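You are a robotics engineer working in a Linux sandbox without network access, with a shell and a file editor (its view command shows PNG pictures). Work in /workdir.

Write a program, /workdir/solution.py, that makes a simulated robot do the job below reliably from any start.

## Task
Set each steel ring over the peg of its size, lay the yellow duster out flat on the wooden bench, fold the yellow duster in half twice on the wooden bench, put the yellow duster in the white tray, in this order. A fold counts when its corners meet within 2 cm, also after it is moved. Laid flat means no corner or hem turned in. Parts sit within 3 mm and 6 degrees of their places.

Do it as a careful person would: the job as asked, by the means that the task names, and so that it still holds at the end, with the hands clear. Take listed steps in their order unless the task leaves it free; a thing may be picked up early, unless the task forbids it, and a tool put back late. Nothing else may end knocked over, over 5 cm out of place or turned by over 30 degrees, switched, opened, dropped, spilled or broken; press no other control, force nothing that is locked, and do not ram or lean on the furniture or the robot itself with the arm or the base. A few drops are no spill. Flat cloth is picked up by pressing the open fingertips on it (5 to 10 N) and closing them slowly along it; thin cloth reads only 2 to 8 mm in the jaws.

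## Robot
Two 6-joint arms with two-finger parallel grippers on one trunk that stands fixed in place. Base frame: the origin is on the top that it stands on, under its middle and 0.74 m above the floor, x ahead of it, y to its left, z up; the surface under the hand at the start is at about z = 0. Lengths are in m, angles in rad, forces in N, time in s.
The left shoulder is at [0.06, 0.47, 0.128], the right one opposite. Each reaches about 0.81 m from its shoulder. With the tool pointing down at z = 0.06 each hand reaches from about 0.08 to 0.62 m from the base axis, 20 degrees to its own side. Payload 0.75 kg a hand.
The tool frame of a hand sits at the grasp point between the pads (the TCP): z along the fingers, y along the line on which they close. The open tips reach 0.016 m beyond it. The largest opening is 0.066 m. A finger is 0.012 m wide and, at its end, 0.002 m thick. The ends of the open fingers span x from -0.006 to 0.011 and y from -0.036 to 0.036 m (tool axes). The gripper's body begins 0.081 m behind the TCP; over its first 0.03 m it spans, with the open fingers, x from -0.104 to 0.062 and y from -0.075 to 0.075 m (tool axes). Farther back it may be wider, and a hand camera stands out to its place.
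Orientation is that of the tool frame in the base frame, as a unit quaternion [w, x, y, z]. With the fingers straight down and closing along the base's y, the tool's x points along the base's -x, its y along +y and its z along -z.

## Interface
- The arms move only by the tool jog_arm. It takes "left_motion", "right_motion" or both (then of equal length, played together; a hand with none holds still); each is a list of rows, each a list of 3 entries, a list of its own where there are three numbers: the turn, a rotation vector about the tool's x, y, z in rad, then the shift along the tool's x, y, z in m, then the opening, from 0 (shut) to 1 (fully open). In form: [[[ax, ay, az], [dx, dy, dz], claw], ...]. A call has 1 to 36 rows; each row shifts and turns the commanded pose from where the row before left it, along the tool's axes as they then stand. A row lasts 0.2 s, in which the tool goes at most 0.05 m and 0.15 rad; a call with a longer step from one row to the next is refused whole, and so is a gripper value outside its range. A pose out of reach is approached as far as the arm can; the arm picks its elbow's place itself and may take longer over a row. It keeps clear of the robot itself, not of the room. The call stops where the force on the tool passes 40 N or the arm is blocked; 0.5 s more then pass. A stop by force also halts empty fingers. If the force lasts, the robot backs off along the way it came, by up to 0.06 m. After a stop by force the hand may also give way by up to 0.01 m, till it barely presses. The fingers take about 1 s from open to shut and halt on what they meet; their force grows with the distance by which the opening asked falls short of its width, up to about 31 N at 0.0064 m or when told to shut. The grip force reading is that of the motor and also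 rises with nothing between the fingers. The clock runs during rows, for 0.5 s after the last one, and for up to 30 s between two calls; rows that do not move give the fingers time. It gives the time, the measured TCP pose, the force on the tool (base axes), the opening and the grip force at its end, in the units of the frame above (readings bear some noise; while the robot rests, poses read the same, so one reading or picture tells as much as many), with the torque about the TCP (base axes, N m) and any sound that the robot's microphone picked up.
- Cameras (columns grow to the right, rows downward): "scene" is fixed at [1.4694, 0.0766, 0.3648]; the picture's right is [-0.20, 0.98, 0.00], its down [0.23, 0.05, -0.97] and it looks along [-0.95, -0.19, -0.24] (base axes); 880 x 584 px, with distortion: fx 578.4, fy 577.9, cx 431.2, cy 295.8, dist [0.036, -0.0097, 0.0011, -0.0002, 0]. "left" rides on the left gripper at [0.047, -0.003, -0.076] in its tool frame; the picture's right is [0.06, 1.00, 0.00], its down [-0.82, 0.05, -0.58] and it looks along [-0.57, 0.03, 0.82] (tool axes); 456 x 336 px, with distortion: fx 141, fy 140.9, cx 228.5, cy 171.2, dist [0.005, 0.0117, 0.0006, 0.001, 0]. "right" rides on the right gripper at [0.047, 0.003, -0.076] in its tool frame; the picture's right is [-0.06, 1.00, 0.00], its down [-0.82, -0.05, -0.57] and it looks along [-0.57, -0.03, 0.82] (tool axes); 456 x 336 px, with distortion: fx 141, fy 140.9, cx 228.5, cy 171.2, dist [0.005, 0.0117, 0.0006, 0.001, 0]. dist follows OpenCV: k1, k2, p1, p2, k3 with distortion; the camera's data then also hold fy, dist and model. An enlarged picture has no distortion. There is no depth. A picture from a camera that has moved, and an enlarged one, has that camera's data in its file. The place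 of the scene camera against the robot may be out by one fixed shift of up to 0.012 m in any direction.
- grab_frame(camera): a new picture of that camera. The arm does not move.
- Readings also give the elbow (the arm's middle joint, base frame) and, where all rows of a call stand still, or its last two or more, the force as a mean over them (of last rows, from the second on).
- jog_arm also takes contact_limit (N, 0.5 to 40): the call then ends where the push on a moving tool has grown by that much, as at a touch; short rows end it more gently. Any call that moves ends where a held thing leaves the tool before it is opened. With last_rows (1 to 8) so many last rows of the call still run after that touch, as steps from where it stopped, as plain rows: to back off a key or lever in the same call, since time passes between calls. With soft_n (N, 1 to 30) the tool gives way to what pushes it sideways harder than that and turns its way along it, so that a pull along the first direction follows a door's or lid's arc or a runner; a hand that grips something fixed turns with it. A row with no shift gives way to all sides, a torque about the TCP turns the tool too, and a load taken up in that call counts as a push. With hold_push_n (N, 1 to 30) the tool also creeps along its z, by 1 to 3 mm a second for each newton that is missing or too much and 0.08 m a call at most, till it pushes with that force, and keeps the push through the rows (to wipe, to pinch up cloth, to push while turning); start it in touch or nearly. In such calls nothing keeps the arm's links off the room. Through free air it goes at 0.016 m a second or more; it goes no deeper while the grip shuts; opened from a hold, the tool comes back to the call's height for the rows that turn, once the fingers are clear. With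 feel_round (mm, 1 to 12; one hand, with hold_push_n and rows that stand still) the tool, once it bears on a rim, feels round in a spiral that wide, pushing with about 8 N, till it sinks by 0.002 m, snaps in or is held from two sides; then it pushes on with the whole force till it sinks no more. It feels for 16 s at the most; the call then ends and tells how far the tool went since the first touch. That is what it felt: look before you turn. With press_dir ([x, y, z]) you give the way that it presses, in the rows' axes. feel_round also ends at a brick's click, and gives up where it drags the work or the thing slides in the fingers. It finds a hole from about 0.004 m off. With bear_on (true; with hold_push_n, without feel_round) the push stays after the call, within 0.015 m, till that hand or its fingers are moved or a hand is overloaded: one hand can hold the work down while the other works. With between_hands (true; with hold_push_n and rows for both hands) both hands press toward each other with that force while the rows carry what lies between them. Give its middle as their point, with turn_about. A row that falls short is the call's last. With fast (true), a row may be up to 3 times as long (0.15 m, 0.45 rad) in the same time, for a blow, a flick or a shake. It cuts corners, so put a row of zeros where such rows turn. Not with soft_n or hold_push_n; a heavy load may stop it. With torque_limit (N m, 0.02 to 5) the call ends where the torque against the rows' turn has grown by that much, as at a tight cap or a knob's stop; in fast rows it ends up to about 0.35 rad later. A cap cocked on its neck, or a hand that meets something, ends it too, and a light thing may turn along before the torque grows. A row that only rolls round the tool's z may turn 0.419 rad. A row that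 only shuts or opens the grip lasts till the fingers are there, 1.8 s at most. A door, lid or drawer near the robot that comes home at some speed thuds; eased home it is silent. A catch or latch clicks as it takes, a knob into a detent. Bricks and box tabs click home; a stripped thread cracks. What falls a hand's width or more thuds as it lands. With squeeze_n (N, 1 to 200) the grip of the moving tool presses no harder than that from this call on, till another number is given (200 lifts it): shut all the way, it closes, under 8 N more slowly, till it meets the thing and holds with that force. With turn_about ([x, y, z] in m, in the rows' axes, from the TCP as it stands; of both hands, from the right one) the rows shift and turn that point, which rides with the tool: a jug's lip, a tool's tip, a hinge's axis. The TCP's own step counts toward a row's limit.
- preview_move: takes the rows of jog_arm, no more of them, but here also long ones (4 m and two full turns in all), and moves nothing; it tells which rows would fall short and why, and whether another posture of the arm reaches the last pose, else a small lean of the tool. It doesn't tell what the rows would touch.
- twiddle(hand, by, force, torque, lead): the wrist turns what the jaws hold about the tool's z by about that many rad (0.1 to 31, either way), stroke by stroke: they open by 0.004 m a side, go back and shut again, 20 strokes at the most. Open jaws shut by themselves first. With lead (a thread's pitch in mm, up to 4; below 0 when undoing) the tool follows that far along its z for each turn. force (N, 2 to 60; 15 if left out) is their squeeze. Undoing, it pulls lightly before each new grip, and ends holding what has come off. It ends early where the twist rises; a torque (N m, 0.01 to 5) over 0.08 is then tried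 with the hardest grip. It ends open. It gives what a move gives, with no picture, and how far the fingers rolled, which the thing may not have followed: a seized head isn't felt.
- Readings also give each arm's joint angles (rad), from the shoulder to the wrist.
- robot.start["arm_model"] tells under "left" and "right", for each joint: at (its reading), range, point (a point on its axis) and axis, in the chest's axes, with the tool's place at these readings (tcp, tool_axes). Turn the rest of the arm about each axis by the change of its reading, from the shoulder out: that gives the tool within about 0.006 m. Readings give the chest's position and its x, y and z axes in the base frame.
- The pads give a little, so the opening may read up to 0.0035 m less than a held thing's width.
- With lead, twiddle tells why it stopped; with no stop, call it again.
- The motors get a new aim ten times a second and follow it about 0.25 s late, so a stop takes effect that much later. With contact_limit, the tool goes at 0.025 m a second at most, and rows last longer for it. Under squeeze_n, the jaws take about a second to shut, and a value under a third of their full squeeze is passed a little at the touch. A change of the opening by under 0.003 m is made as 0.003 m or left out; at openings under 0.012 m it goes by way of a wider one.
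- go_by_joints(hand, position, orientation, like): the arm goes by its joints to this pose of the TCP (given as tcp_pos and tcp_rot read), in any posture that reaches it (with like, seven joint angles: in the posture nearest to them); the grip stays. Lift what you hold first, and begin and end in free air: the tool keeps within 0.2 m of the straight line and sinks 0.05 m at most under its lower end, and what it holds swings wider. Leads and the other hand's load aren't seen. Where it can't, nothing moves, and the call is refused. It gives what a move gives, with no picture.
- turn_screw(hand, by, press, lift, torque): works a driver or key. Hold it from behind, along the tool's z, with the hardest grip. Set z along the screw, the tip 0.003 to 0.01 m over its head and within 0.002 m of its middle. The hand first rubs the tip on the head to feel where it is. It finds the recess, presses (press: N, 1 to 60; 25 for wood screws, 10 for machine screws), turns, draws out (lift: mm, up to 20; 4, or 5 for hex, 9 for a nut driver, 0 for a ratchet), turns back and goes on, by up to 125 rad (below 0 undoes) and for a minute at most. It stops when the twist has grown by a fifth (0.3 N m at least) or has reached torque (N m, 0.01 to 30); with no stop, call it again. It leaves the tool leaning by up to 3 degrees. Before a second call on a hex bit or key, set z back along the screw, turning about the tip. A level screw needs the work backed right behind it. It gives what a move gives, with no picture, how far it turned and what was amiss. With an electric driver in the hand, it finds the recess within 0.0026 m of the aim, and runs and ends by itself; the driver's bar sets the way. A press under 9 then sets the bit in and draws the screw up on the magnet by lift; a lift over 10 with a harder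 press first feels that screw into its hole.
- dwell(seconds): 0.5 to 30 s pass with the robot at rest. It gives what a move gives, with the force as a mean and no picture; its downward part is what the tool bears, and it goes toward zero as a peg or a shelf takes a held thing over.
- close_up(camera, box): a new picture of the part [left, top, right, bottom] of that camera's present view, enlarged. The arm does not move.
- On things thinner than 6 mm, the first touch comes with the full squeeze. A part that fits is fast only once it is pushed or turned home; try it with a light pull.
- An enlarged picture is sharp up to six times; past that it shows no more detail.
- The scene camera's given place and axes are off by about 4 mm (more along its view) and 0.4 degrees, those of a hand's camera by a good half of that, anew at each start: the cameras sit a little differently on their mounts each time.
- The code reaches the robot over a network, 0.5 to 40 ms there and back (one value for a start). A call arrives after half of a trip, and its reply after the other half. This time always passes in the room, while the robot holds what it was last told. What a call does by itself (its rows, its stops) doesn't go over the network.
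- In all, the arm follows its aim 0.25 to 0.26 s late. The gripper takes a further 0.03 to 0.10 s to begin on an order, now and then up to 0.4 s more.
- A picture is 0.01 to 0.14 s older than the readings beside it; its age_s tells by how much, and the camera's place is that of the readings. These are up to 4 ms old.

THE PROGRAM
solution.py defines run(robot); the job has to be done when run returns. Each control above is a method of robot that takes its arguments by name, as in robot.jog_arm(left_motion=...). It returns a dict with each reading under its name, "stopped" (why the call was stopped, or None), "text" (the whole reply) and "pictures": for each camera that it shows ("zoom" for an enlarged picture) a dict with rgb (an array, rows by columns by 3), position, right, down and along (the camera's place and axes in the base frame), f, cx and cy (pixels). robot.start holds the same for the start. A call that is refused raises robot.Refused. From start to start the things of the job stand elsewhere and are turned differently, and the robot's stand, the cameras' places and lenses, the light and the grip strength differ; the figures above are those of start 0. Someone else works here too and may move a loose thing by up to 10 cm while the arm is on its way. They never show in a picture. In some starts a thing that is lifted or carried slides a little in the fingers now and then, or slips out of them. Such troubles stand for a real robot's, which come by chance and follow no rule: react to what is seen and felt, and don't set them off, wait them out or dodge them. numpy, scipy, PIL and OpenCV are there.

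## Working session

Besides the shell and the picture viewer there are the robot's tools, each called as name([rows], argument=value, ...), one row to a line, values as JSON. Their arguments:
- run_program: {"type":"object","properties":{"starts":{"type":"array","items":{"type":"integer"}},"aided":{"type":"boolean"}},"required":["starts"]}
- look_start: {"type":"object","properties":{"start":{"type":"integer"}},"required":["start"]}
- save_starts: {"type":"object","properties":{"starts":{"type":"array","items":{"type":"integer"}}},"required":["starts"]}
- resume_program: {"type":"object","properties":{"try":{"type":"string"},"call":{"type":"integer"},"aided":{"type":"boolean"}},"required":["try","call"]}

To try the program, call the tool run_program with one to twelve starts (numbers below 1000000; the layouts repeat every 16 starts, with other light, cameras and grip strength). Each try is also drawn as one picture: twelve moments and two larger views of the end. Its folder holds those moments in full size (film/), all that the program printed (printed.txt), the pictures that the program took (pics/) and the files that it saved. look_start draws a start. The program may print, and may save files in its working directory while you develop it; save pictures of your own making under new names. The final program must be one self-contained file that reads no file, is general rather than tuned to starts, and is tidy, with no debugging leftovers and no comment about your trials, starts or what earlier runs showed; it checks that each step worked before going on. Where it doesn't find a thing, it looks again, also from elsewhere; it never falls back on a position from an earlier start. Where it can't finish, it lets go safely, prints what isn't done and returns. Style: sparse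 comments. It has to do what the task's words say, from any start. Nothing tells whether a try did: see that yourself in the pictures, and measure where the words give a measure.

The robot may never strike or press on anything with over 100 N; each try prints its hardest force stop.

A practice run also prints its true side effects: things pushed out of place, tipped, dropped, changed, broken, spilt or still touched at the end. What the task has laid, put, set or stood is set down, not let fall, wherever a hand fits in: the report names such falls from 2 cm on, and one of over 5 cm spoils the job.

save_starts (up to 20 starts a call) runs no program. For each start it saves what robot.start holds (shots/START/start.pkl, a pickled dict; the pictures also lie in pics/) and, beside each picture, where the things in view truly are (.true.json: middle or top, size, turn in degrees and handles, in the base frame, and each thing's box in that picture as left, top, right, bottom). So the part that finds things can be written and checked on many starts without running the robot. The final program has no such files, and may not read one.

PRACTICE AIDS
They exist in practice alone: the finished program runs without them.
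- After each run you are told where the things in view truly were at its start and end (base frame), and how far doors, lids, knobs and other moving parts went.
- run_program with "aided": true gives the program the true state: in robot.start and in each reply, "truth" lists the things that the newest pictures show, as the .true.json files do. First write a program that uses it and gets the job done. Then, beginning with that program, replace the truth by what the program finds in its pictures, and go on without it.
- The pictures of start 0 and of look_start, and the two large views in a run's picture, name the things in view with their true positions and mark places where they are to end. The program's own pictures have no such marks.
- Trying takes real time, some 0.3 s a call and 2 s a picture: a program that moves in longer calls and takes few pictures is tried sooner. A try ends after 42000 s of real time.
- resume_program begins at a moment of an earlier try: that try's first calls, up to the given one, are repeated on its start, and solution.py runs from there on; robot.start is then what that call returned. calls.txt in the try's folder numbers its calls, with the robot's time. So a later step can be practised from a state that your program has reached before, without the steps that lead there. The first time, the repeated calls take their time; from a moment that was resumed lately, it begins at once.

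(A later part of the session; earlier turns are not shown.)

```bash
cd /workdir; cat src/cloth.py | sed -n 420,570p; cat exp/m1.py; cat src/dev.py
```

```text
                     both(start, length + 0.05, 0, 0.9)], hold=1)
        dev_hang(self.body)  # dev
        sags = self.sags()
        self.follow([both(start - 0.01, length + 0.013, 0, 0.9), both(knee + 0.06, length - 0.018, 0, 0.75), both(knee, length - 0.047, 0.15, 0.65),
                     both((knee + NEAR) / 2 + 0.01, length / 2 - 0.005, 0.55, 0.4), both(NEAR + 0.025, 0.035, 1, 0.1)], speed=0.15)

    def lay_out(self, hem):
        """Lays the duster out from two corners that were seen that far apart."""
        left, right = self.body.hands
        inset = sum(self.depth.values()) / np.sqrt(2)
        width = min(SIDE - 0.002, hem + 0.055) - inset
        self.drape(width, SIDE - 0.007, {left: (-1.15, -2.3), right: (1.15, 2.3)})
        corners = {hand: Corner((NEAR, self.lane + hand.sign * (width + inset) / 2), [AHEAD, -hand.sign * LEFT]) for hand in (left, right)}
        self.set_down({hand: tips_at(hand, corner.tip + self.depth[hand] * corner.inward, across(hand, corner, -hand.sign * LEFT))
                       for hand, corner in corners.items()},
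                      {hand: -corner.inward for hand, corner in corners.items()}, V['down0'])
        self.spot = np.array([NEAR + SIDE / 2, self.lane, 0.0])
        self.lays, self.smoothed, self.held = self.lays + 1, False, (corners[left].tip, corners[right].tip)
        for hand, sheet, corner in self.inspect(corners)[::-1]:
            dev_cloth('laid')  # dev
            self.iron(hand, corner)

    def first_fold(self, sheet, corners):
        """Pinches up a ridge across the middle, lifts it until both halves hang, and draws them down with the fold leading."""
        body, (left, right) = self.body, self.body.hands
        DEV['step'] = 'fold1'  # dev
        self.crease({left: halving(sheet, corners, 2), right: halving(sheet, corners, 0)})
        middle, half = at(left.tips + right.tips, 0.0) / 2, at(left.tips - right.tips, 0.0) / 2
        end, swing = np.array([0.41, max(0.1, self.lane - 0.02), 0.0]), np.pi / 2 - heading(half)
        length, yaws = (SIDE - RIDGE) / 2 + 0.009, {hand: hand.aim[3] for hand in body.hands}
        sags = dict.fromkeys(yaws, 0.0)

        def both(point, z, share=1.0):
            return {hand: hand.pose(at(point + hand.sign * turn(share * swing * UP) @ half, z + sags[hand] * (z > 0.02)),
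                                    yaw + share * swing, 0.0, TIP * UP, 0.01, give=ROLL) for hand, yaw in yaws.items()}

        self.follow([both(middle, length + 0.04, 0.0), both(end - 0.275 * AHEAD, length + 0.04)], speed=0.12, hold=2)
        dev_hang(self.body)  # dev
        sags = self.sags()
        self.follow([both(end - run * AHEAD, z) for run, z in ((0.265, length + 0.011), (0.2, length + 0.002), (0.125, length - 0.007),
                                                               (0.08, length - 0.028), (0.02, 0.042))], speed=0.12)
        self.set_down(both(end, 0.001), dict.fromkeys(yaws, AHEAD), V['down1'])
        self.folds, self.held, self.spot = 1, None, end - 0.07 * AHEAD

    def crease(self, places):
        """Pinches up a ridge between {hand: place}."""
        body, (left, right) = self.body, self.body.hands
        yaws = {hand: heading(hand.sign * (places[right] - places[left])) for hand in places}
        poses = {hand: tips_at(hand, place, yaws[hand], 0.0, 0.009 * np.sin(yaws[hand] - hand.bearing(place)), TILT) for hand, place in places.items()}
        body.travel({hand: moved(pose, 0.04 * UP) for hand, pose in poses.items()}, grip=RIDGE)
        self.press(poses, RIDGE, 1, 8.0)
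        self.stroke({hand: [pose] * 12 for hand, pose in poses.items()}, np.linspace(RIDGE, 0.0, 12))
        body.move({hand: moved(hand.aim, 0.06 * UP) for hand in poses}, speed=0.08)
        for hand in places: dev_pinch(self.body, hand, RIDGE, DEV['info'][hand])  # dev
        if min(left.width, right.width) < HOLDS:
            raise Trouble("the duster cannot be pinched there")

    def closely(self, guess, yaw, aside=0.0, z=0.0):
        """The sheet round a corner of the folded duster, and that corner, as the left hand sees them from close by."""
        hand, centre = self.body.left, guess.tip + 0.03 * guess.inward + aside * level(yaw)
        self.bring(hand, hand.pose(centre, yaw, spot=eye(0.2 + aside, 0.12), give=BOTH), 0.1, grip=JAW, hold=1)
        DEV['tag'] = f"take {DEV['step']}"  # dev
        sheet = Sheet(self.body.picture(hand, centre, 2.0), centre, 0.1 + aside, z + 0.002 + 0.0015 * self.folds)
        corner = sheet.square(guess)
        if corner is None:
            raise Trouble("a corner of the duster is not where it was")
        return sheet, corner

    def second_fold(self, sheet):
        """Takes the strip's left end by the middle of its hem and lays it on the right end, corner on corner."""
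        body, hand = self.body, self.body.left
        corners = self.measure(sheet)
        DEV['step'] = 'fold2'  # dev
        target, forward = corners[0], unit(corners[2].tip - corners[3].tip)
        close, corner = self.closely(corners[3], heading(forward), 0.03)
        place = close.beside(corner, forward, V['aside'])
        self.pinch({hand: place}, {hand: forward}, V['open2'], V['open2'] - 0.0045, V['step2'], 8.0)
        if hand.width < HOLDS:
            raise Trouble("the duster cannot be pinched there")
        start = hand.aim

        def landing():
            way = unit(target.tip - corner.tip)
            mirror = np.eye(3) - 2 * np.outer(way, way)
            hem = Corner(target.tip + mirror @ (place.tip - corner.tip), place.edges @ mirror)
            return over(hand, hem, forward, self.depth[hand]), -hem.inward

        def arc(*legs):
            poses = [(start + (landing()[0] - start) * share, z) for share, z in legs]
            self.follow([{hand: tips_at(hand, at(pose, z), pose[3])} for pose, z in poses], speed=0.14, hold=1)

        arc((0.12, 0.105), (0.37, 0.135), (0.6, 0.12))
        DEV['tag'] = 'mid back'; body.picture(hand, corner.tip + 0.03 * corner.inward, 1.5); dev_packet('mid'); DEV['tag'] = 'mid fold2'  # dev
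        centre = target.tip + 0.03 * target.inward
        seen = Sheet(body.picture(hand, centre, 1.8), centre, 0.09, 0.0035).square(target)
        log('TARGET', None if seen is None else (((seen.tip - target.tip) * 1000).round(1), round(seen.flaw)), 'place', ((place.tip - corner.tip) * 1000).round(1), 'tips', target.tip, corner.tip)  # dev
        target = seen or target
        arc(*V['arc'])
        pose, outward = landing()
        self.set_down({hand: moved(pose, 0.004 * UP)}, {hand: outward}, V['down2'])
        self.folds, self.smoothed, self.spot = 2, False, target.tip + 0.1 * target.inward

    def in_tray(self, points, margin):
        if self.tray is None:
            return np.zeros(len(points), bool)
        return abs((points - self.tray[:3]) @ turn(self.tray[3] * UP)).max(1) < TRAY + margin

    def see_tray(self):
        DEV['tag'] = 'tray'  # dev
        for place in ((0.55, self.lane + 0.25), (0.45, 0.42), (0.55, 0.1)):
            spot = at(place, 0.0)
            self.tray = find_tray(self.look(spot, 0.42), spot, 0.3)
            if self.tray is not None:
                return
        raise Trouble("the tray is not to be seen")

    def nip(self, guess, depth, z=0.0):
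        """Shuts the left hand's jaws across a corner of the packet, so that they hold all its layers."""
        hand, yaw = self.body.left, heading(-guess.inward)
        corner = self.closely(guess, yaw, z=z)[1]
        pose = tips_at(hand, at(corner.tip + (corner.flaw / 1000 + depth) * corner.inward, z), yaw, give=TILT)
        self.press({hand: pose}, JAW, 5, 5.0)
        self.stroke({hand: [pose] * 15}, np.linspace(JAW, 0.0, 15))
        dev_packet('shut', self.body, hand.tips, round(corner.flaw), DEV['info'][hand], 'w', round(hand.width * 1000, 1))  # dev
        return corner

    def stow(self, sheet):
        """Tows the packet by its closed corner along the bench and in over a corner of the tray."""
        hand = self.body.left
        dev_tidy(self, sheet)  # dev
        self.see_tray()
        DEV['step'] = 'stow'  # dev
        corner = self.nip(sheet.squared()[2], V['nip'])
        self.body.shift(hand, 0.022 * UP, speed=0.08)
        dev_pinch(self.body, hand, JAW, DEV['info'][hand]); dev_packet('up')  # dev
        if hand.width < HOLDS:
            raise Trouble("the duster cannot be pinched there")
        middle, point = self.tray[:3], at(hand.tips, 0.0)
        way = level(self.tray[3] + np.pi / 4 + np.pi / 2 * np.round((heading(middle - point) - self.tray[3] - np.pi / 4) / (np.pi / 2)))
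        tail, legs = point + 0.12 * corner.inward, []
        while (run := (point - middle) @ way) < 0.055:
            axis = heading(point - tail)
            point = point + 0.02 * level(axis + np.clip(wrap(heading(middle + (run + 0.06) * way - point) - axis), -0.8, 0.8))
            tail = point + 0.12 * unit(tail - point)
            z = np.interp(run, (-0.27, -0.21, -0.06, 0.05), (0.027, 0.052, 0.052, 0.028)) + self.floor[hand]
            legs.append({hand: tips_at(hand, at(point, z), heading(point - tail))})
        self.follow(legs[:-8], speed=0.11); dev_packet('tow', self.body, hand.tips); legs = legs[-8:]  # dev
        self.follow(legs, speed=0.11)
        self.set_down({hand: tips_at(hand, middle + 0.085 * way, heading(way))}, {hand: way}, 'plain')
        self.spot = middle
        dev_again(self, way)  # dev

ORDER = [128, 129, 130, 131, 132, 133, 134, 135, 137, 138, 140, 141]
def variant(i):
    V.update(blunt=7.5, lays=2, skim=0.035, tamp=0.06, down0='topple', tamps=(0.058, 0.063), dwell=3, down1=('long', 'topple')[i // 3 % 2],
             aside=(0.06, 0.075)[i % 2], open2=(0.042, 0.048)[i // 6 % 2], step2=0.0018, down2=('wipe', 'topple', 'wipe')[i % 3],
             arc=(((0.8, 0.078), (0.91, 0.052)), ((0.82, 0.09), (0.97, 0.055)))[i // 2 % 2],
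             nip=(0.025, 0.035)[(i + i // 2) % 2], beak=(0.02, 0.026)[i % 2])
    log('V', V)
def run(robot):
    body = Body(robot); DEV['truth'] = robot.start.get('truth'); DEV['limit'] = 82 * 60; i = ORDER.index(START) if START in ORDER else 0
    rings = Rings(body)
    try:
        DEV['simlimit'] = 420
        try: rings.run()
        except Exception: log(traceback.format_exc()); print(traceback.format_exc()[-150:])
        DEV['simlimit'] = 1e9
        log('SEATED', rings.seated, DEV['t'], 'OFF', None if dev_peg(30) is None or rings.stand is None else rings.stand.place[:3] - dev_peg(30))
        duster = Duster(body, rings.survey, rings.stand.place if rings.stand else np.array([0.41, -0.3]))
        for cycle in range(5):
            variant(i + 13 * cycle); duster.done = False; duster.lays = 0
            if cycle:
                try: duster.spread(duster.overview())
                except Trouble as trouble: log('TROUBLE', trouble); duster.let_go()
            duster.run(); log('DONE', duster.done, DEV['t'])
            if time.time() - _T0 > 55 * 60 or DEV.get('once'): break
    except SystemExit: pass
    except Exception: log(traceback.format_exc()); print(traceback.format_exc()[-150:])
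import os, time, pickle, traceback
_LOG = open('log.txt', 'w', buffering=1)
_T0 = time.time()
DEV = {'truth': None, 'pics': 0, 't': 0, 'tag': '', 'n': 0}
START = int(os.getcwd().split('start')[-1].split('_')[0])
NAMES = {'eight': 8, 'twelve': 12, 'sixteen': 16, 'twenty': 20, 'twenty-four': 24, 'thirty': 30}
def log(*a):
    with np.printoptions(precision=4, suppress=True, linewidth=220):
        print(*a, file=_LOG)
def dev_note(body, r, rows=None, options=None):
    dev_merge(r); dt = r['time'] - DEV['t']; DEV['t'] = r['time']; DEV['n'] += 1
    DEV['read'] = {k: v for k, v in r.items() if k not in ('pictures', 'truth', 'text')}
    if time.time() - _T0 > DEV.get('limit', 1e9): raise SystemExit
    extra = [l[:200] for l in r['text'].split('\n') if not l.startswith(('left_', 'right_', 'chest', 'time', 'left joints allow', 'right joints allow', 'stops so far', 'truth'))]
    s = f"  [{time.time()-_T0:.0f}s t={r['time']:.1f} #{DEV['n']}]"
    for h in body.hands:
        if rows is None or h.side + '_motion' in rows:
            a = h.aim; e = (h.now - a) * 1000
            s += f" {h.side[0].upper()} {np.round(a,3).tolist()} e {np.round(e[:3],1).tolist()}{np.round(e[3:]).astype(int).tolist()} F {h.force.tolist()} w {h.width*1000:.1f}"
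    log(s, *extra)
    with open('moves.pkl', 'ab') as f:
        pickle.dump(dict(r={k: v for k, v in r.items() if k not in ('pictures', 'truth')}, sent={h.side: h.sent for h in body.hands}, rows=rows, options=options), f)
def dev_truth(name):
    T = [t for t in (DEV['truth'] or []) if name in t['name']]
    return T[0] if T else None
def dev_ring(bore):
    T = [t for t in (DEV['truth'] or []) if 'setting ring' in t['name'] and NAMES[t['name'].split()[0]] == bore]
    return T[0] if T else None
def dev_peg(bore):
    T = dev_truth('ring stand')
    return None if T is None else at(T['centre'], PEG_TOP) + [PEG_PLACE[bore] - 0.12, 0, 0]
def dev_cloth(tag=''):
    T = dev_truth('yellow duster')
    if T is None: return None
    c = np.array(T['own_corners'])
    log('DUSTER', tag, 'open', T['lies_open'], 'top', T['top_z'], 'own', T['own_corners'], 'sides', np.linalg.norm(c-np.roll(c,-1,0),axis=1).round(3), 'diag', np.linalg.norm(c[:2]-c[2:],axis=1).round(3))
    return T
def dev_pic(reply, name, box, body):
    p = list(reply['pictures'].values())[0]
    dev_merge(reply); DEV['n'] += 1
    e = dict(cam=name, box=box, tag=DEV['tag'], pic=dict(p, rgb=None), truth=reply.get('truth'), t=DEV['t'], n=DEV['pics'],
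             read=DEV.get('read'), png=cv2.imencode('.png', p['rgb'])[1].tobytes())
    if name != 'scene': e['errors'] = getattr(body, name).errors.copy()
    with open('log.pkl', 'ab') as f: pickle.dump(e, f)
    log('  pic', DEV['pics'], name, DEV['tag']); DEV['pics'] += 1
def dev_merge(r):
    DEV['truth'] = list({t['name']: t for t in (DEV['truth'] or []) + (r.get('truth') or [])}.values())
def dev_marks(R):
    log('MARKS stand', R.stand.place if R.stand else None, {b: (((m.place[:3] - dev_ring(b)['centre'] - [0, 0, .007]) * 1000).round().tolist() if dev_ring(b) else m.place[:3].round(3).tolist()) for b, m in R.loose.items()})
    for h in R.body.hands: log('   errors', h.side, (h.errors * 1000).round(1))
def dev_grasp(hand, ring, pose):
    T = dev_ring(ring.bore)
    log('GRASP', hand.side, ring.bore, ring.middle, 'tilt', round(np.degrees(ring.tilt)), 'swing', round(np.degrees(pose[3] - hand.bearing(pose))), 'tool', round(np.degrees(pose[4])), *([] if not T else ['err', ((ring.middle - T['centre']) * 1000).round(1), T['tilt']]))
def dev_held(hand, held, ring, peg):
    T = dev_ring(ring.bore); P = dev_peg(ring.bore); seen = Held(hand, ring)
    log('HELD', ring.bore, 'score', round(ring.score, 2), 'was', (held.middle * 1000).round(1), round(np.degrees(held.tilt), 1), 'seen', (seen.middle * 1000).round(1), round(np.degrees(seen.tilt), 1), 'lean', np.degrees(ring.lean).round(1),
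        *([] if not T or P is None else ['relerr', ((ring.middle - peg - T['centre'] + P) * 1000).round(1), 'ringz', round((ring.middle[2] - T['centre'][2]) * 1000, 1), 'tilt', T['tilt']]))
def dev_over(R, hand, held, peg):
    T = dev_ring(held.bore); P = dev_peg(held.bore)
    if T and P is not None: log('OVER', held.bore, ((T['centre'] - P) * 1000).round(1), T['tilt'])
def dev_placed(view, ring, peg):
    T = dev_ring(ring.bore); P = dev_peg(ring.bore)
    log('PLACED', ring.bore, 'score', round(ring.score, 2), 'off', ((view.ground(view.project(ring.top), SEAT + THICK) - peg) * 1000).round(1)[:2], 'z', round(ring.top[2] * 1000, 1), 'tilt', round(np.degrees(ring.tilt), 1), *([] if not T or P is None else ['true', ((T['centre'] - P) * 1000).round(1), T['tilt']]))
def dev_scene(body, P, zoom, tag):
    ref = body.robot.start['pictures']['scene']; q = (np.array(P) - ref['position']) @ np.array([ref['right'], ref['down'], ref['along']]).T
    size = np.array(ref['rgb'].shape[1::-1]); c = np.clip(ref['f'] * q[:2] / q[2] + [ref['cx'], ref['cy']] - size / zoom / 2, 0, size - size / zoom)
    box = np.r_[c, c + size / zoom].astype(int).tolist(); DEV['tag'] = tag
    dev_pic(body.robot.close_up(camera='scene', box=box), 'scene', box, body)
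DEV.update(step='', lays=0)
V = {}
def dev_cloth(tag=''):
    T = dev_truth('yellow duster')
    if T is None: return None
    c = np.array(T['own_corners'])
    log('DUSTER', tag, 'open', T['lies_open'], 'top', T['top_z'], 'own', (c * 1000).round().astype(int).tolist(), 'sides', (np.linalg.norm(c-np.roll(c,-1,0),axis=1) * 1000).round().astype(int), 'diag', (np.linalg.norm(c[:2]-c[2:],axis=1) * 1000).round().astype(int))
    return T
def dev_sheet(D, sheet):
    c = sheet.squared()
    log('SHEET', f"t={DEV['t']:.0f} folds", D.folds, 'sm', int(D.smoothed), 'area %.3f' % sheet.area, sheet.whole, 'box', (sides(sheet.frame())[:2] * 1000).round(), 'sides', (sides(c) * 1000).round(), 'blunt', [round(float(k.flaw)) for k in c], 'all', [(int(k.tip[0] * 1000), int(k.tip[1] * 1000), round(float(k.flaw), 1)) for k in sheet.corners])
    dev_cloth('sheet')
    if D.folds == 2:
        DEV['tag'] = 'zoom2'; D.body.picture(D.body.left, c[0].tip + 0.015 * c[0].inward, 6.0)
    if D.folds or sheet.area > 0.9: dev_scene(D.body, sheet.middle, 2.6 + D.folds, f'state{D.folds}')
def dev_measure(D, sheet, rough, c):
    T = dev_truth('yellow duster'); P = np.array([k.tip for k in c]); extra = []
    if T and not D.folds:
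        o = np.array(T['own_corners']); o = o[[norm(o - p).argmin() for p in P]]; d = (P - o)[:, :2]
        extra = ['own', [int(norm(np.array(T['own_corners']) - p).argmin()) for p in P], 'z', (o[:, 2] * 1000).round().astype(int).tolist(), 'err', (d * 1000).round().astype(int).tolist()]
    log('MEASURE', D.folds, 'blunt', [round(float(k.flaw)) for k in c], 'sides', (sides(c) * 1000).round().astype(int).tolist(), 'dents', [round(sheet.hem(s).max() * 1000) for s in range(4)],
        'moved', ((P - [k.tip for k in rough])[:, :2] * 1000).round().astype(int).tolist(), *extra)
def dev_tamp(body, hand, corner):
    DEV['tag'] = 'tamp'; body.picture(hand, corner.tip + 0.01 * corner.inward, 2.0); T = dev_truth('yellow duster')
    if T: o = np.array(T['own_corners']); k = norm(o - corner.tip).argmin(); log('TAMP own', k, 'z', round(o[k, 2] * 1000))
def dev_tip(hand, guess, seen):
    log('TIP', DEV['tag'], hand.side, (guess.tip[:2] * 1000).round(), *([None] if seen is None else ['moved', ((seen.tip - guess.tip)[:2] * 1000).round(), 'in', round(np.degrees(heading(seen.inward))), 'flaw', round(seen.flaw, 1), seen.parts.round(1)]))
def dev_pinch(body, hand, opening, info):
    DEV['tag'] = 'up ' + DEV['step']; body.picture(hand, hand.tips - 0.03 * UP, 2.2)
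    log('PINCH', DEV['step'], hand.side, round(opening * 1000), info, 'w', round(hand.width * 1000, 1), 'OK' if hand.width > 0.0008 else 'FAIL')
    T = dev_truth('yellow duster')
    if T: log('   corners from tips', ((np.array(T['own_corners']) - hand.tips) * 1000).round().astype(int).tolist())
def dev_down(body, poses):
    for h, p in poses.items(): log('DOWN', DEV['step'], h.side, ((h.now - p)[:3] * 1000).round(1), h.force, 'w', round(h.width * 1000, 1))
    dev_scene(body, np.mean([h.tips for h in poses], 0) + [0.05, 0, 0], 3, 'down ' + DEV['step']); dev_cloth('down ' + DEV['step'])
def dev_hang(body):
    tag = DEV['tag']; dev_scene(body, np.mean([h.tips for h in body.hands if h.grip < 0.1], 0) - 0.13 * UP, 2.2, 'hang ' + DEV['step']); dev_cloth('hang ' + DEV['step']); DEV['tag'] = tag
def dev_spread():
    T = dev_truth('yellow duster')
    if T is None: return 0
    c = np.array(T['own_corners']); return norm(c[:, None] - c).max()
def dev_packet(tag, body=None, point=None, *extra):
    if body is not None: dev_scene(body, point, 5, 'packet ' + tag)
    T = dev_truth('yellow duster')
    if T: log('PACKET', DEV['step'], tag, 'own', (np.array(T['own_corners']) * 1000).round().astype(int).tolist(), 'spread', round(dev_spread() * 1000), 'open', T['lies_open'], 'top', T['top_z'], *extra)
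def dev_corner(D, guess, tag, z=0.0):
    hand = D.body.left; corner = D.closely(guess, hand.bearing(guess.tip), z=z)[1]
    DEV['tag'] = 'zoom ' + tag; D.body.picture(hand, corner.tip + 0.015 * corner.inward, 4.5)
    dev_packet(tag, D.body, corner.tip + 0.05 * corner.inward, 'tip', (corner.tip[:2] * 1000).round().tolist(), 'flaw', round(corner.flaw)); return corner
def dev_beak(D, corner, z=0.0):
    hand = D.body.left; DEV['step'] = 'beak'; D.nip(corner, V['beak'], z)
    D.body.shift(hand, 0.006 * UP, speed=0.06); D.body.move({hand: hand.aim}, grip=0.03); D.body.shift(hand, 0.06 * UP, speed=0.08)
    corner = dev_corner(D, corner, 'beaked', z); D.iron(hand, corner); return dev_corner(D, corner, 'ironed2', z)
def dev_tidy(D, sheet):
    if D.smoothed: return
    D.smoothed = True; DEV['step'] = 'tidy'; corner = dev_corner(D, sheet.squared()[0], 'laid')
    D.iron(D.body.left, corner); corner = dev_corner(D, corner, 'ironed')
    if 0.017 < dev_spread() < 0.06: dev_beak(D, corner)
def dev_again(D, way):
    guess = Corner(D.tray[:3] - 0.095 * way, [turn(0.25 * np.pi * UP) @ way, turn(-0.25 * np.pi * UP) @ way])
    with suppress(Trouble):
        DEV['step'] = 'tray'; corner = dev_corner(D, guess, 'stowed', 0.003)
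        if 0.017 < dev_spread() < 0.06: dev_beak(D, corner, 0.003)
```

```bash
cd /workdir; cat src/sheet.py; cat src/core.py
```

```text
SIDE = 0.289
TRAY = 0.11
RIM = 0.022
BLUR = 1.3
INSET = 0.02


def angle_between(a, b):
    """The turn about z that takes a to b, from 0 to a full turn."""
    return np.arctan2(np.cross(a, b)[..., 2], (a * b).sum(-1)) % (2 * np.pi)


def swept(outline):
    return np.cross(outline, np.roll(outline, -1, 0))[:, 2].sum() / 2


def colours(view, centre, half):
    """Places round a point with their yellowness, warmth and light as against the bench's wood."""
    places, logs, valid = view.plan(centre, half)
    hue, red = yellowness(logs), logs[..., 0] - logs[..., 1]
    wood = valid & (red > 0.08) & (abs(hue) < 0.22)
    measures = np.stack([hue, logs[..., 0] - logs[..., 2], logs.mean(2)])
    usual = np.median(measures[:, wood], 1) if wood.sum() > 200 else np.array([0.0, 0.6, 4.8])
    shown = view.inside(view.project(places))
    yellow = shown & (hue - usual[0] > 0.18) & (red > -0.08) & (logs.max(2) > np.where(valid, 3.9, 4.5))
    plain = shown & (measures[1] - usual[1] > -0.15) & (measures[2] - usual[2] > -0.35)
    return (places, valid | yellow | plain, yellow, *(measures - usual[:, None, None]))


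class Corner:
    """A place on the duster's outline: its tip, the two edges that leave it, and how unlike a bare corner it is."""

    def __init__(self, tip, edges, flaw=0.0):
        self.tip, self.edges, self.flaw = at(tip, 0.0), np.array(edges), flaw
        self.inward = unit(self.edges.sum(0))

    def beside(self, way, distance):
        """The place that far along the edge which runs most nearly that way."""
        along = self.edges[(self.edges @ way).argmax()]
        inward = unit(self.inward - along * (self.inward @ along))
        return Corner(self.tip + along * distance, [inward, inward], self.flaw) if distance else self


class Sheet:
    """The duster as one picture shows it from above."""

    def __init__(self, view, centre, half, z=0.002):
        self.view, self.z = view, z
        self.places, valid, yellow, hue, warmth, light = colours(view, at(centre, z), half)
        self.cloth = cv2.morphologyEx(yellow.astype(np.uint8), cv2.MORPH_OPEN, np.ones((3, 3)))
        contours = cv2.findContours(self.cloth, cv2.RETR_EXTERNAL, cv2.CHAIN_APPROX_NONE)[0]
        contour = max(contours, key=cv2.contourArea, default=None)
        if contour is None or cv2.contourArea(contour) * GRID ** 2 < 0.0008:
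            raise Trouble("the duster is not to be seen")
        points = gaussian_filter1d(self.places[contour[::-1, 0, 1], contour[::-1, 0, 0]] * [1, 1, 0], 1, axis=0, mode="wrap")
        points = np.r_[points, points[:1]]
        run = np.r_[0, np.cumsum(norm(np.diff(points, axis=0)))]
        outline = np.stack([np.interp(np.arange(0, run[-1], 0.001), run, column) for column in points.T], 1)
        outline = outline[::int(np.sign(swept(outline)))]
        inward = np.cross(UP, unit(np.roll(outline, -4, 0) - np.roll(outline, 4, 0)))
        self.outline = outline + inward * (BLUR * view.pixel(centre) - GRID / 2)
        self.area = swept(self.outline) / SIDE ** 2
        self.middle = (outline.min(0) + outline.max(0)) / 2
        self.hidden = cv2.dilate(np.pad(~valid[1:-1, 1:-1], 1, constant_values=True).astype(np.uint8), np.ones((7, 7)))
        self.whole = self.value(self.hidden, self.outline).mean() < 0.02
        self.foreign = valid & ((hue < -0.3) | (warmth < -0.33)) & ~yellow
        smooth = cv2.GaussianBlur(light, (0, 0), 1.0)
        self.rough = np.hypot(*np.gradient(smooth)) * cv2.erode(self.cloth, np.ones((7, 7)))
        fine, coarse = (angle_between(*(np.roll(self.outline, way * span, 0) - self.outline for way in (-1, 1))) for span in (20, 40))
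        sharp = -1.5 * fine - coarse
        found = (sharp == maximum_filter(sharp, 51, mode="wrap")) & ((fine < 2.25) | (coarse < 2.35))
        self.corners = [self.corner(index) for index in np.flatnonzero(found & (self.value(self.hidden, self.outline) == 0))]

    def value(self, image, points):
        cells = np.clip(np.round((points - self.places[0, 0]) / GRID).astype(int), 0, len(image) - 1)
        return image[cells[..., 0], cells[..., 1]]

    def corner(self, index):
        tip = self.outline[index]
        sides = [self.outline[(index + way * np.arange(6, 36)) % len(self.outline)] for way in (1, -1)]
        edges = np.array([unit(side[-10:].mean(0) - side[:10].mean(0)) for side in sides])
        crook = max(np.ptp(np.cross(side, edge)[:, 2]) for side, edge in zip(sides, edges))
        meeting = np.linalg.lstsq(np.cross(UP, edges)[:, :2], [np.cross(UP, edge) @ side.mean(0) for side, edge in zip(sides, edges)], rcond=0.1)[0]
        blunt = norm(meeting - tip[:2])
        corner = Corner(meeting if blunt < 0.005 else tip, edges)
        inside = tip + np.mgrid[0.004:0.03:0.002, 0.004:0.03:0.002].T @ edges
        outside = tip - 0.011 * corner.inward + np.r_[0.004 * ROUND, 0.009 * ROUND]
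        corner.parts = np.array([abs(angle_between(*edges) - np.pi / 2) / 0.3, crook / 0.004, min(2.0, max(0.0, blunt - 0.003) / 0.004),
                                 min(3.0, np.percentile(self.value(self.rough, inside), 95) / 0.03),
                                 4 * min(1.0, 4 * self.value(self.foreign, outside).mean()), 6 * self.value(self.cloth, outside).mean()])
        corner.flaw = corner.parts.sum()
        return corner

    def deepest(self, ground):
        """The place farthest inside the outline, on ground as low as can be."""
        depths = cv2.distanceTransform(self.cloth, cv2.DIST_L2, 5) * GRID
        place = self.places.reshape(-1, 3)[(depths / (1 + 400 * ground(self.places))).argmax()]
        return at(place, ground(place))

    def near(self, point, reach):
        """The best corner within reach of the point, if there is one."""
        close = [corner for corner in self.corners if norm(corner.tip - point) < reach]
        return min(close, key=lambda corner: corner.flaw + 4 * norm(corner.tip - point) / reach, default=None)

    def beside(self, corner, way, distance):
        """The place on the outline that far from a corner, along the edge which runs most nearly that way."""
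        place = corner.beside(way, distance)
        along = np.cross(UP, place.inward)
        depths, runs = (self.outline - place.tip) @ place.inward, (self.outline - place.tip) @ along
        near = (abs(runs) < distance - 0.012) & (abs(depths) < 0.02) & (self.value(self.hidden, self.outline) == 0)
        close = near & (abs(runs) < 0.008)
        if close.sum() < 8:
            return place
        inward = unit(place.inward - np.clip(np.polyfit(runs[near], depths[near], 1)[0], -0.15, 0.15) * along)
        return Corner(place.tip + depths[close].min() * place.inward, [inward, inward], corner.flaw)

    def square(self, guess):
        """The place near a guess where two straight edges would meet; its flaw is how many millimetres the tip falls short."""
        tip, shown = guess.tip, self.outline[self.value(self.hidden, self.outline) == 0]
        for band in (0.03, 0.015, 0.008):
            for along, aside in (guess.edges, guess.edges[::-1]):
                runs, depths = (shown - tip) @ along, (shown - tip) @ aside
                near = (abs(runs - 0.05) < 0.025) & (abs(depths) < band)
                if near.sum() < 15:
                    return None
                tip = tip + np.median(depths[near]) * aside
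        return Corner(tip, guess.edges, 1000 * min((shown[norm(shown - tip) < 0.06] - tip) @ guess.inward, default=0.06))

    def squared(self):
        return [self.square(corner) or corner for corner in self.frame()]

    def hem(self, side):
        """How far the outline lies inside one of the four sides, from near one end of it to near the other."""
        first, second = np.roll(self.squared(), -side)[:2]
        along = unit(second.tip - first.tip)
        runs, depths = (self.outline - first.tip) @ along, (self.outline - first.tip) @ np.cross(UP, along)
        return np.array([min(depths[abs(runs - run) < 0.004], default=0.0) for run in np.linspace(0.03, norm(second.tip - first.tip) - 0.03, 21)])

    def frame(self):
        """The corners of the rectangle round it: near right, far right, far left, near left."""
        box = np.c_[cv2.boxPoints(cv2.minAreaRect(self.outline[:, :2].astype(np.float32))), np.zeros(4)]
        box = box[np.argsort([heading(point - box.mean(0)) for point in box])]
        return [Corner(box[i], unit(box[[i - 3, i - 1]] - box[i]), 99.0) for i in range(4)]


def halving(sheet, corners, side, depth=INSET):
    """The place that far inside the middle of the right, far, left or near side."""
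    first, second = corners[side].tip, corners[side - 3].tip
    return (first + second) / 2 + (depth + sheet.hem(side)[10]) * np.cross(UP, unit(second - first))


def sides(corners):
    """Lengths of the right, far, left and near side."""
    tips = np.array([corner.tip for corner in corners])
    return norm(np.roll(tips, -1, 0) - tips)


def find_tray(view, centre, half):
    """[x, y, z, yaw] of the white square with the tray's size that stands out best from the wood."""
    places, valid, yellow, hue, warmth, light = colours(view, at(centre, RIM), half)
    white = (valid & (warmth < -0.28) & (light > -0.15))[::3, ::3].astype(np.float32)
    wood = (valid & ~yellow & (warmth > -0.2))[::3, ::3].astype(np.float32)
    offsets = np.mgrid[-42:43, -42:43].transpose(1, 2, 0) * 3 * GRID
    trials = []
    for yaw in np.radians(np.arange(-45, 45, 5)):
        out = abs(offsets @ turn(yaw * UP)[:2, :2]).max(-1) - TRAY
        inner, outer = (out < 0) & (out > -0.03), (out > 0.003) & (out < 0.018)
        score = sum(cv2.filter2D(image, -1, (mask / mask.sum()).astype(np.float32), borderType=cv2.BORDER_CONSTANT)
                    for image, mask in ((white - wood, inner), (0.5 * wood - white, outer)))
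        trials.append((score.max(), yaw, places[::3, ::3].reshape(-1, 3)[score.argmax()]))
    score, yaw, place = max(trials, key=lambda trial: trial[0])
    log('   tray', round(float(score), 2), place, round(np.degrees(yaw)))  # dev
    return np.r_[at(place, 0.0), yaw] if score > 0.75 else None
from contextlib import contextmanager, suppress
from itertools import permutations

import cv2
import numpy as np
from scipy.ndimage import gaussian_filter1d, maximum_filter
from scipy.optimize import least_squares
from scipy.spatial.transform import Rotation

UP = np.array([0.0, 0.0, 1.0])
DOWN = np.diag([-1.0, 1.0, -1.0])
TIP = 0.016
JAW = 0.066
TILT, ROLL, BOTH = (1, 0), (0, 1), (1, 1)
UPPER_ARM, FOREARM, WRIST = 0.306, 0.3, 0.2
# Expected errors of an arm: six joint offsets, its base's shift, its camera's turn and shift.
ARM_ERRORS = np.r_[[0.011] * 3, [0.035] * 3, [0.004] * 3, [0.005] * 3, [0.002] * 3]
# How far each joint rests from its command: by its load, and to either side by its friction.
SAG = np.array([0.0, 0.018, 0.003, 0.0, 0.004, 0.002])
PLAY = np.array([0.007, 0.022, 0.025, 0.02, 0.014, 0.013])
# Balls that cover a gripper: their places in tool axes and their radii.
BULK = np.array([[0, 0.022, -0.015, 0.025], [0, -0.022, -0.015, 0.025], [0, 0.038, -0.085, 0.038], [0, -0.038, -0.085, 0.038],
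                 [0.025, 0, -0.09, 0.038], [-0.07, 0, -0.1, 0.036], [0, 0, -0.15, 0.05]])


class Trouble(Exception):
    """A step could not be done."""


def turn(vector):
    return Rotation.from_rotvec(vector).as_matrix()


def turn_of(matrix):
    return Rotation.from_matrix(matrix).as_rotvec()


def norm(v):
    return np.linalg.norm(v, axis=-1)


def unit(v):
    return v / np.maximum(norm(v), 1e-9)[..., None]


def limited(v, length):
    return v * length / max(length, norm(v))


def wrap(angle):
    return (angle + np.pi) % (2 * np.pi) - np.pi


def heading(v):
    return np.arctan2(v[1], v[0])


def level(angle):
    return np.array([np.cos(angle), np.sin(angle), 0.0])


def at(point, z):
    return np.array([point[0], point[1], z])


def moved(pose, shift):
    return np.r_[pose[:3] + shift, pose[3:]]


def axes_of(pose):
    """Tool axes of a pose [x, y, z, yaw, tilt, roll]; tilt points the fingers ahead."""
    return Rotation.from_euler("ZYX", [pose[3], -pose[4], pose[5]]).as_matrix() @ DOWN


def eye(distance, angle=0.09):
    """A point in the hand camera's clear view, in tool axes."""
    return np.array([0.047 - distance * np.sin(angle), 0.0, distance * np.cos(angle) - 0.076])


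def room(ours, theirs):
    return (norm(ours[:, None, :3] - theirs[:, :3]) - ours[:, None, 3] - theirs[:, 3]).min()


class Hand:
    """One arm. Poses are true ones; `errors` ties them to what the motors read."""

    def __init__(self, side, start):
        self.side = side
        self.sign = 1 if side == "left" else -1
        self.shoulder = np.array(start["chest position"]) + start["arm_model"][side]["point"][1]
        self.errors = np.zeros(len(ARM_ERRORS))
        self.read(start)
        self.sent = self.reading
        self.home = [*self.angles[:6], 0.0]
        self.adrift = False
        self.grip = 1.0
        self.lens = start["pictures"][side]
        pos, rot = self.reading
        axes = np.c_[self.lens["right"], self.lens["down"], self.lens["along"]]
        self.mount = (self.lens["position"] - pos) @ rot, Rotation.from_matrix(rot.T @ axes).as_matrix()

    def read(self, reply):
        w, x, y, z = reply[self.side + "_tcp_rot"]
        self.reading = np.array(reply[self.side + "_tcp_pos"]), Rotation.from_quat([x, y, z, w]).as_matrix()
        self.force = np.array(reply[self.side + "_force"])
        self.width = reply[self.side + "_width"]
        self.angles = reply[self.side + "_joint angles"]

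    def joints(self, pos, rot):
        """Points and axes of the six joints."""
        wrist = pos - WRIST * rot[:, 2]
        span = wrist - self.shoulder
        side = level(heading(span) + np.pi / 2)
        lift = np.arccos(min(1.0, (UPPER_ARM ** 2 + span @ span - FOREARM ** 2) / (2 * UPPER_ARM * norm(span))))
        elbow = self.shoulder + UPPER_ARM * turn(-lift * side) @ unit(span)
        fore = unit(wrist - elbow)
        return (np.array([self.shoulder, self.shoulder, elbow, wrist, wrist, wrist]),
                np.array([UP, side, side, fore, unit(np.cross(fore, rot[:, 2])), rot[:, 2]]))

    def true(self, pos, rot):
        points, axes = self.joints(pos, rot)
        shifted = pos
        for point, axis, offset in zip(points[::-1], axes[::-1], self.errors[5::-1]):
            swing = turn(axis * offset)
            shifted, rot = point + swing @ (shifted - point), swing @ rot
        return shifted + self.errors[6:9], rot

    def as_read(self, pose):
        wanted = axes_of(pose)
        pos, rot = pose[:3], wanted
        for _ in range(3):
            true_pos, true_rot = self.true(pos, rot)
            pos, rot = pos + pose[:3] - true_pos, wanted @ true_rot.T @ rot
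        return pos, rot

    def pose_of(self, reading):
        pos, rot = self.true(*reading)
        yaw, pitch, roll = Rotation.from_matrix(rot @ DOWN).as_euler("ZYX")
        return np.r_[pos, self.bearing(pos) + wrap(yaw - self.bearing(pos)), -pitch, roll]

    @property
    def now(self):
        return self.pose_of(self.reading)

    @property
    def aim(self):
        return self.pose_of(self.sent)

    @property
    def tips(self):
        pos, rot = self.true(*self.reading)
        return pos + TIP * rot[:, 2]

    @property
    def rest(self):
        return self.pose(np.array([0.3, 0.33 * self.sign, 0.23]))

    def camera(self, reading):
        pos, rot = self.true(*reading)
        return pos + rot @ (self.mount[0] + self.errors[12:]), rot @ turn(self.errors[9:12]) @ self.mount[1]

    def bearing(self, point):
        return heading(np.asarray(point)[:2] - self.shoulder[:2])

    def reaches(self, pose, spare=0.012):
        pos, rot = self.as_read(pose)
        points, axes = self.joints(pos, rot)
        return (norm(points[3] - self.shoulder) < UPPER_ARM + FOREARM - spare
                and points[2, 2] - self.shoulder[2] > 0.048 + spare
                and axes[3] @ axes[5] > np.cos(2.19 - 6 * spare))

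    def pose(self, point, yaw=None, tilt=0.0, spot=(0.0, 0.0, 0.0), spare=0.012, roll=0.0, give=TILT):
        """A pose with the tool's spot at the point, which gives in tilt or roll as far as the reach needs."""
        bearing = self.bearing(point)
        yaw = bearing if yaw is None else bearing + wrap(yaw - bearing)
        way = unit(level(bearing - yaw)[:2] * give)
        for extra in np.arange(0, 1.3, 0.04):
            pose = np.r_[point, yaw, np.array([tilt, roll]) + extra * way]
            pose[:3] -= axes_of(pose) @ spot
            if self.reaches(pose, spare):
                return pose
        raise Trouble(f"the {self.side} hand does not reach {np.round(point, 2)}")

    def balls(self, pose):
        """[x, y, z, radius] of balls that cover the gripper and the forearm."""
        rot = axes_of(pose)
        elbow, wrist = self.joints(pose[:3], rot)[0][2:4]
        return np.r_[np.c_[pose[:3] + BULK[:, :3] @ rot.T, BULK[:, 3]], np.c_[np.linspace(wrist, elbow, 6), np.full(6, 0.05)]]

    def rates(self, pose):
        """Change of the pose with each joint."""
        points, axes = self.joints(*self.as_read(pose))
        angles = np.c_[UP, -level(pose[3] + np.pi / 2), -axes_of(pose)[:, 0]]
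        return np.r_[np.cross(axes, pose[:3] - points).T, np.linalg.solve(angles, axes.T)]

    def row(self, pose, grip):
        """The row from the commanded pose to this one, drawn in where it lies beyond the arm's length."""
        last_pos, last_rot = self.sent
        pos, rot = self.as_read(pose)
        span = pos - WRIST * rot[:, 2] - self.shoulder
        furthest = np.sqrt(max(0.01, (UPPER_ARM + FOREARM - 0.0015) ** 2 - span[2] ** 2))
        pos = pos - max(0.0, norm(span[:2]) - furthest) * level(heading(span))
        swing, step = limited(turn_of(last_rot.T @ rot), 0.149), limited((pos - last_pos) @ last_rot, 0.0495)
        self.sent, self.grip = (last_pos + last_rot @ step, last_rot @ turn(swing)), float(grip)
        return [swing.tolist(), step.tolist(), self.grip]


class Body:
    """Moves the hands, keeps track of their commanded poses and takes their pictures."""

    def __init__(self, robot):
        self.robot = robot
        self.left = Hand("left", robot.start)
        self.right = Hand("right", robot.start)
        self.hands = (self.left, self.right)
        self.stopped = False

    def other(self, hand):
        return self.right if hand is self.left else self.left

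    def note(self, reply):
        for hand in self.hands:
            hand.read(reply)
        return reply

    def play(self, tracks, **options):
        """Runs {hand: [(pose, grip), ...]}, a row an entry. False if it did not run as asked."""
        for first in range(0, len(next(iter(tracks.values()))), 36):
            rows = {hand.side + "_motion": [hand.row(*step) for step in track[first:first + 36]]
                    for hand, track in tracks.items()}
            try:
                reply = self.note(self.robot.jog_arm(**rows, **options))
            except self.robot.Refused as refusal:
                for hand in tracks:
                    hand.sent, hand.adrift = hand.reading, True
                raise Trouble(f"a move was refused: {refusal}") from None
            dev_note(self, reply, rows, options)  # dev
            self.stopped = bool(reply["stopped"])
            if self.stopped or "out of reach" in reply["text"]:
                lost = [hand for hand in tracks if self.stopped or norm((hand.now - hand.aim)[:3]) > 0.03]
                for hand in tracks:
                    hand.adrift = True
                    hand.sent = hand.reading if hand in lost else hand.sent
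                if lost:
                    return False
        return True

    def anchor(self, hand, pose, like):
        """Goes by the joints, which also makes the arm's commanded pose known again after a stop."""
        pos, rot = hand.as_read(pose)
        orientation = np.roll(Rotation.from_matrix(rot).as_quat(), 1).tolist()
        with suppress(self.robot.Refused):
            reply = self.note(self.robot.go_by_joints(hand=hand.side, position=pos.tolist(), orientation=orientation, like=like))
            hand.sent, hand.adrift = (pos, rot), False
            dev_note(self, reply)  # dev

    def move(self, goals, speed=0.22, grip=None, hold=0, **options):
        """Moves {hand: pose or list of poses} together on straight legs."""
        paths = {hand: np.vstack([hand.aim, poses]) for hand, poses in goals.items()}
        tracks = {hand: [] for hand in goals}
        for leg in range(1, len(next(iter(paths.values())))):
            steps = [path[leg] - path[leg - 1] for path in paths.values()]
            rows = int(max(max(norm(step[:3]) / (0.2 * speed), norm(step[3:]) / 0.125) for step in steps)) + 1
            for hand, path in paths.items():
                opening = hand.grip if grip is None else min(1.0, grip / JAW)
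                tracks[hand] += [(pose, opening) for pose in np.linspace(path[leg - 1], path[leg], rows + 1)[1:]]
        return self.play({hand: track + track[-1:] * hold for hand, track in tracks.items()}, **options)

    def shift(self, hand, shift, **options):
        return self.move({hand: moved(hand.aim, shift)}, **options)

    def rise(self, hand, z):
        """Goes straight up until the readings show the height."""
        for _ in range(3):
            if hand.now[2] < z:
                self.shift(hand, (z + 0.015 - hand.now[2]) * UP, speed=0.1)

    def turns(self, legs):
        """Who goes when: both hands at once, or one after the other where that leaves them more room."""
        if len(legs) == 1:
            return [legs]
        left, right = ([hand.balls(pose) for pose in np.linspace(*legs[hand][:2], 9)] for hand in self.hands)
        rooms = np.array([[room(ours, theirs) for theirs in right] for ours in left])
        orders = [(rooms.diagonal().min() + 0.005, [self.hands]),
                  (min(rooms[:, 0].min(), rooms[-1].min()), [[self.left], [self.right]]),
                  (min(rooms[0].min(), rooms[:, -1].min()), [[self.right], [self.left]])]
        if orders[0][0] < 0.03: log('   rooms', [round(o[0] * 1000) for o in orders])  # dev
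        return max(orders, key=lambda order: min(order[0], 0.03))[1]

    def travel(self, goals, height=0.09, **options):
        """Goes to {hand: pose} at no less than the height, and makes up for a stop on the way."""
        def raised(pose):
            return moved(pose, max(0.0, height - pose[2]) * UP)

        for _ in range(3):
            for hand in goals:
                if abs(hand.angles[4]) > 2.3 or hand.angles[5] < 0:
                    log('UNWIND', hand.side, hand.angles)  # dev
                    self.anchor(hand, hand.pose(at(hand.shoulder + 0.4 * level(hand.bearing(hand.now)), 0.24)), hand.home)
            legs = {hand: [raised(hand.aim), raised(goal), goal] for hand, goal in goals.items()}
            for hands in self.turns(legs):
                if not self.move({hand: legs[hand] for hand in hands}, **options):
                    break
            if all(norm((hand.now - goal)[:3]) < 0.03 for hand, goal in goals.items()):
                for hand, goal in goals.items():
                    if hand.adrift and goal[2] > 0.085:
                        self.anchor(hand, goal, hand.angles)
                return
            for hand in goals:
                hand.sent, hand.adrift = hand.reading, True
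        raise Trouble("an arm is held up")

    def alone(self, hand, goal, height, **options):
        """Travels with one hand while the other gets out of the way."""
        other = self.other(hand)
        if other.sign * other.aim[1] > 0.3:
            self.travel({hand: goal}, height, **options)
        elif hand.width < hand.grip * JAW + 0.005:
            self.travel({other: other.rest, hand: goal}, height, **options)
        else:
            self.travel({other: other.rest})
            self.travel({hand: goal}, height, **options)

    def ease(self, goals, tolerance, **options):
        """Comes down on {hand: pose} with each joint's friction taken up the way that a further descent needs."""
        leads, backs = {}, {}
        for hand, goal in goals.items():
            rates = hand.rates(goal)
            sinking = np.linalg.solve(rates, [0, 0, -1, 0, 0, 0])
            ways = np.where(sinking < -0.1, -1.0, 1.0)
            leads[hand] = rates @ (ways * PLAY - SAG)
            backs[hand] = -rates @ (2.4 * ways * PLAY + 0.006 * sinking)
        for _ in range(3):
            self.move({hand: [goal + leads[hand] + share * backs[hand] for share in (1.2, 0.25)]
                       for hand, goal in goals.items()}, speed=0.14, **options)
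            self.move({hand: goal + hand.aim - hand.now for hand, goal in goals.items()}, speed=0.05)
            leads = {hand: hand.aim - hand.now for hand in goals}
            for hand, goal in goals.items(): log('   ease', (hand.now - goal) * 1000)  # dev
            if all(norm((hand.now - goal)[:3] * [1, 1, 0.3]) < tolerance for hand, goal in goals.items()):
                return True
        return False

    def picture(self, hand, point, zoom):
        """An enlarged picture from the hand's camera, centred on the point as far as it can be."""
        pos, rot = hand.camera(hand.reading)
        local = (point - pos) @ rot
        size = np.array(hand.lens["rgb"].shape[1::-1])
        middle = hand.lens["f"] * local[:2] / max(local[2], 0.01) + [hand.lens["cx"], hand.lens["cy"]]
        corner = np.clip(middle - size / zoom / 2, 0, size - size / zoom)
        box = np.r_[corner, corner + size / zoom].astype(int).tolist()
        reply = self.robot.close_up(camera=hand.side, box=box)
        dev_pic(reply, hand.side, box, self)  # dev
        return View(reply["pictures"]["zoom"], hand)
```

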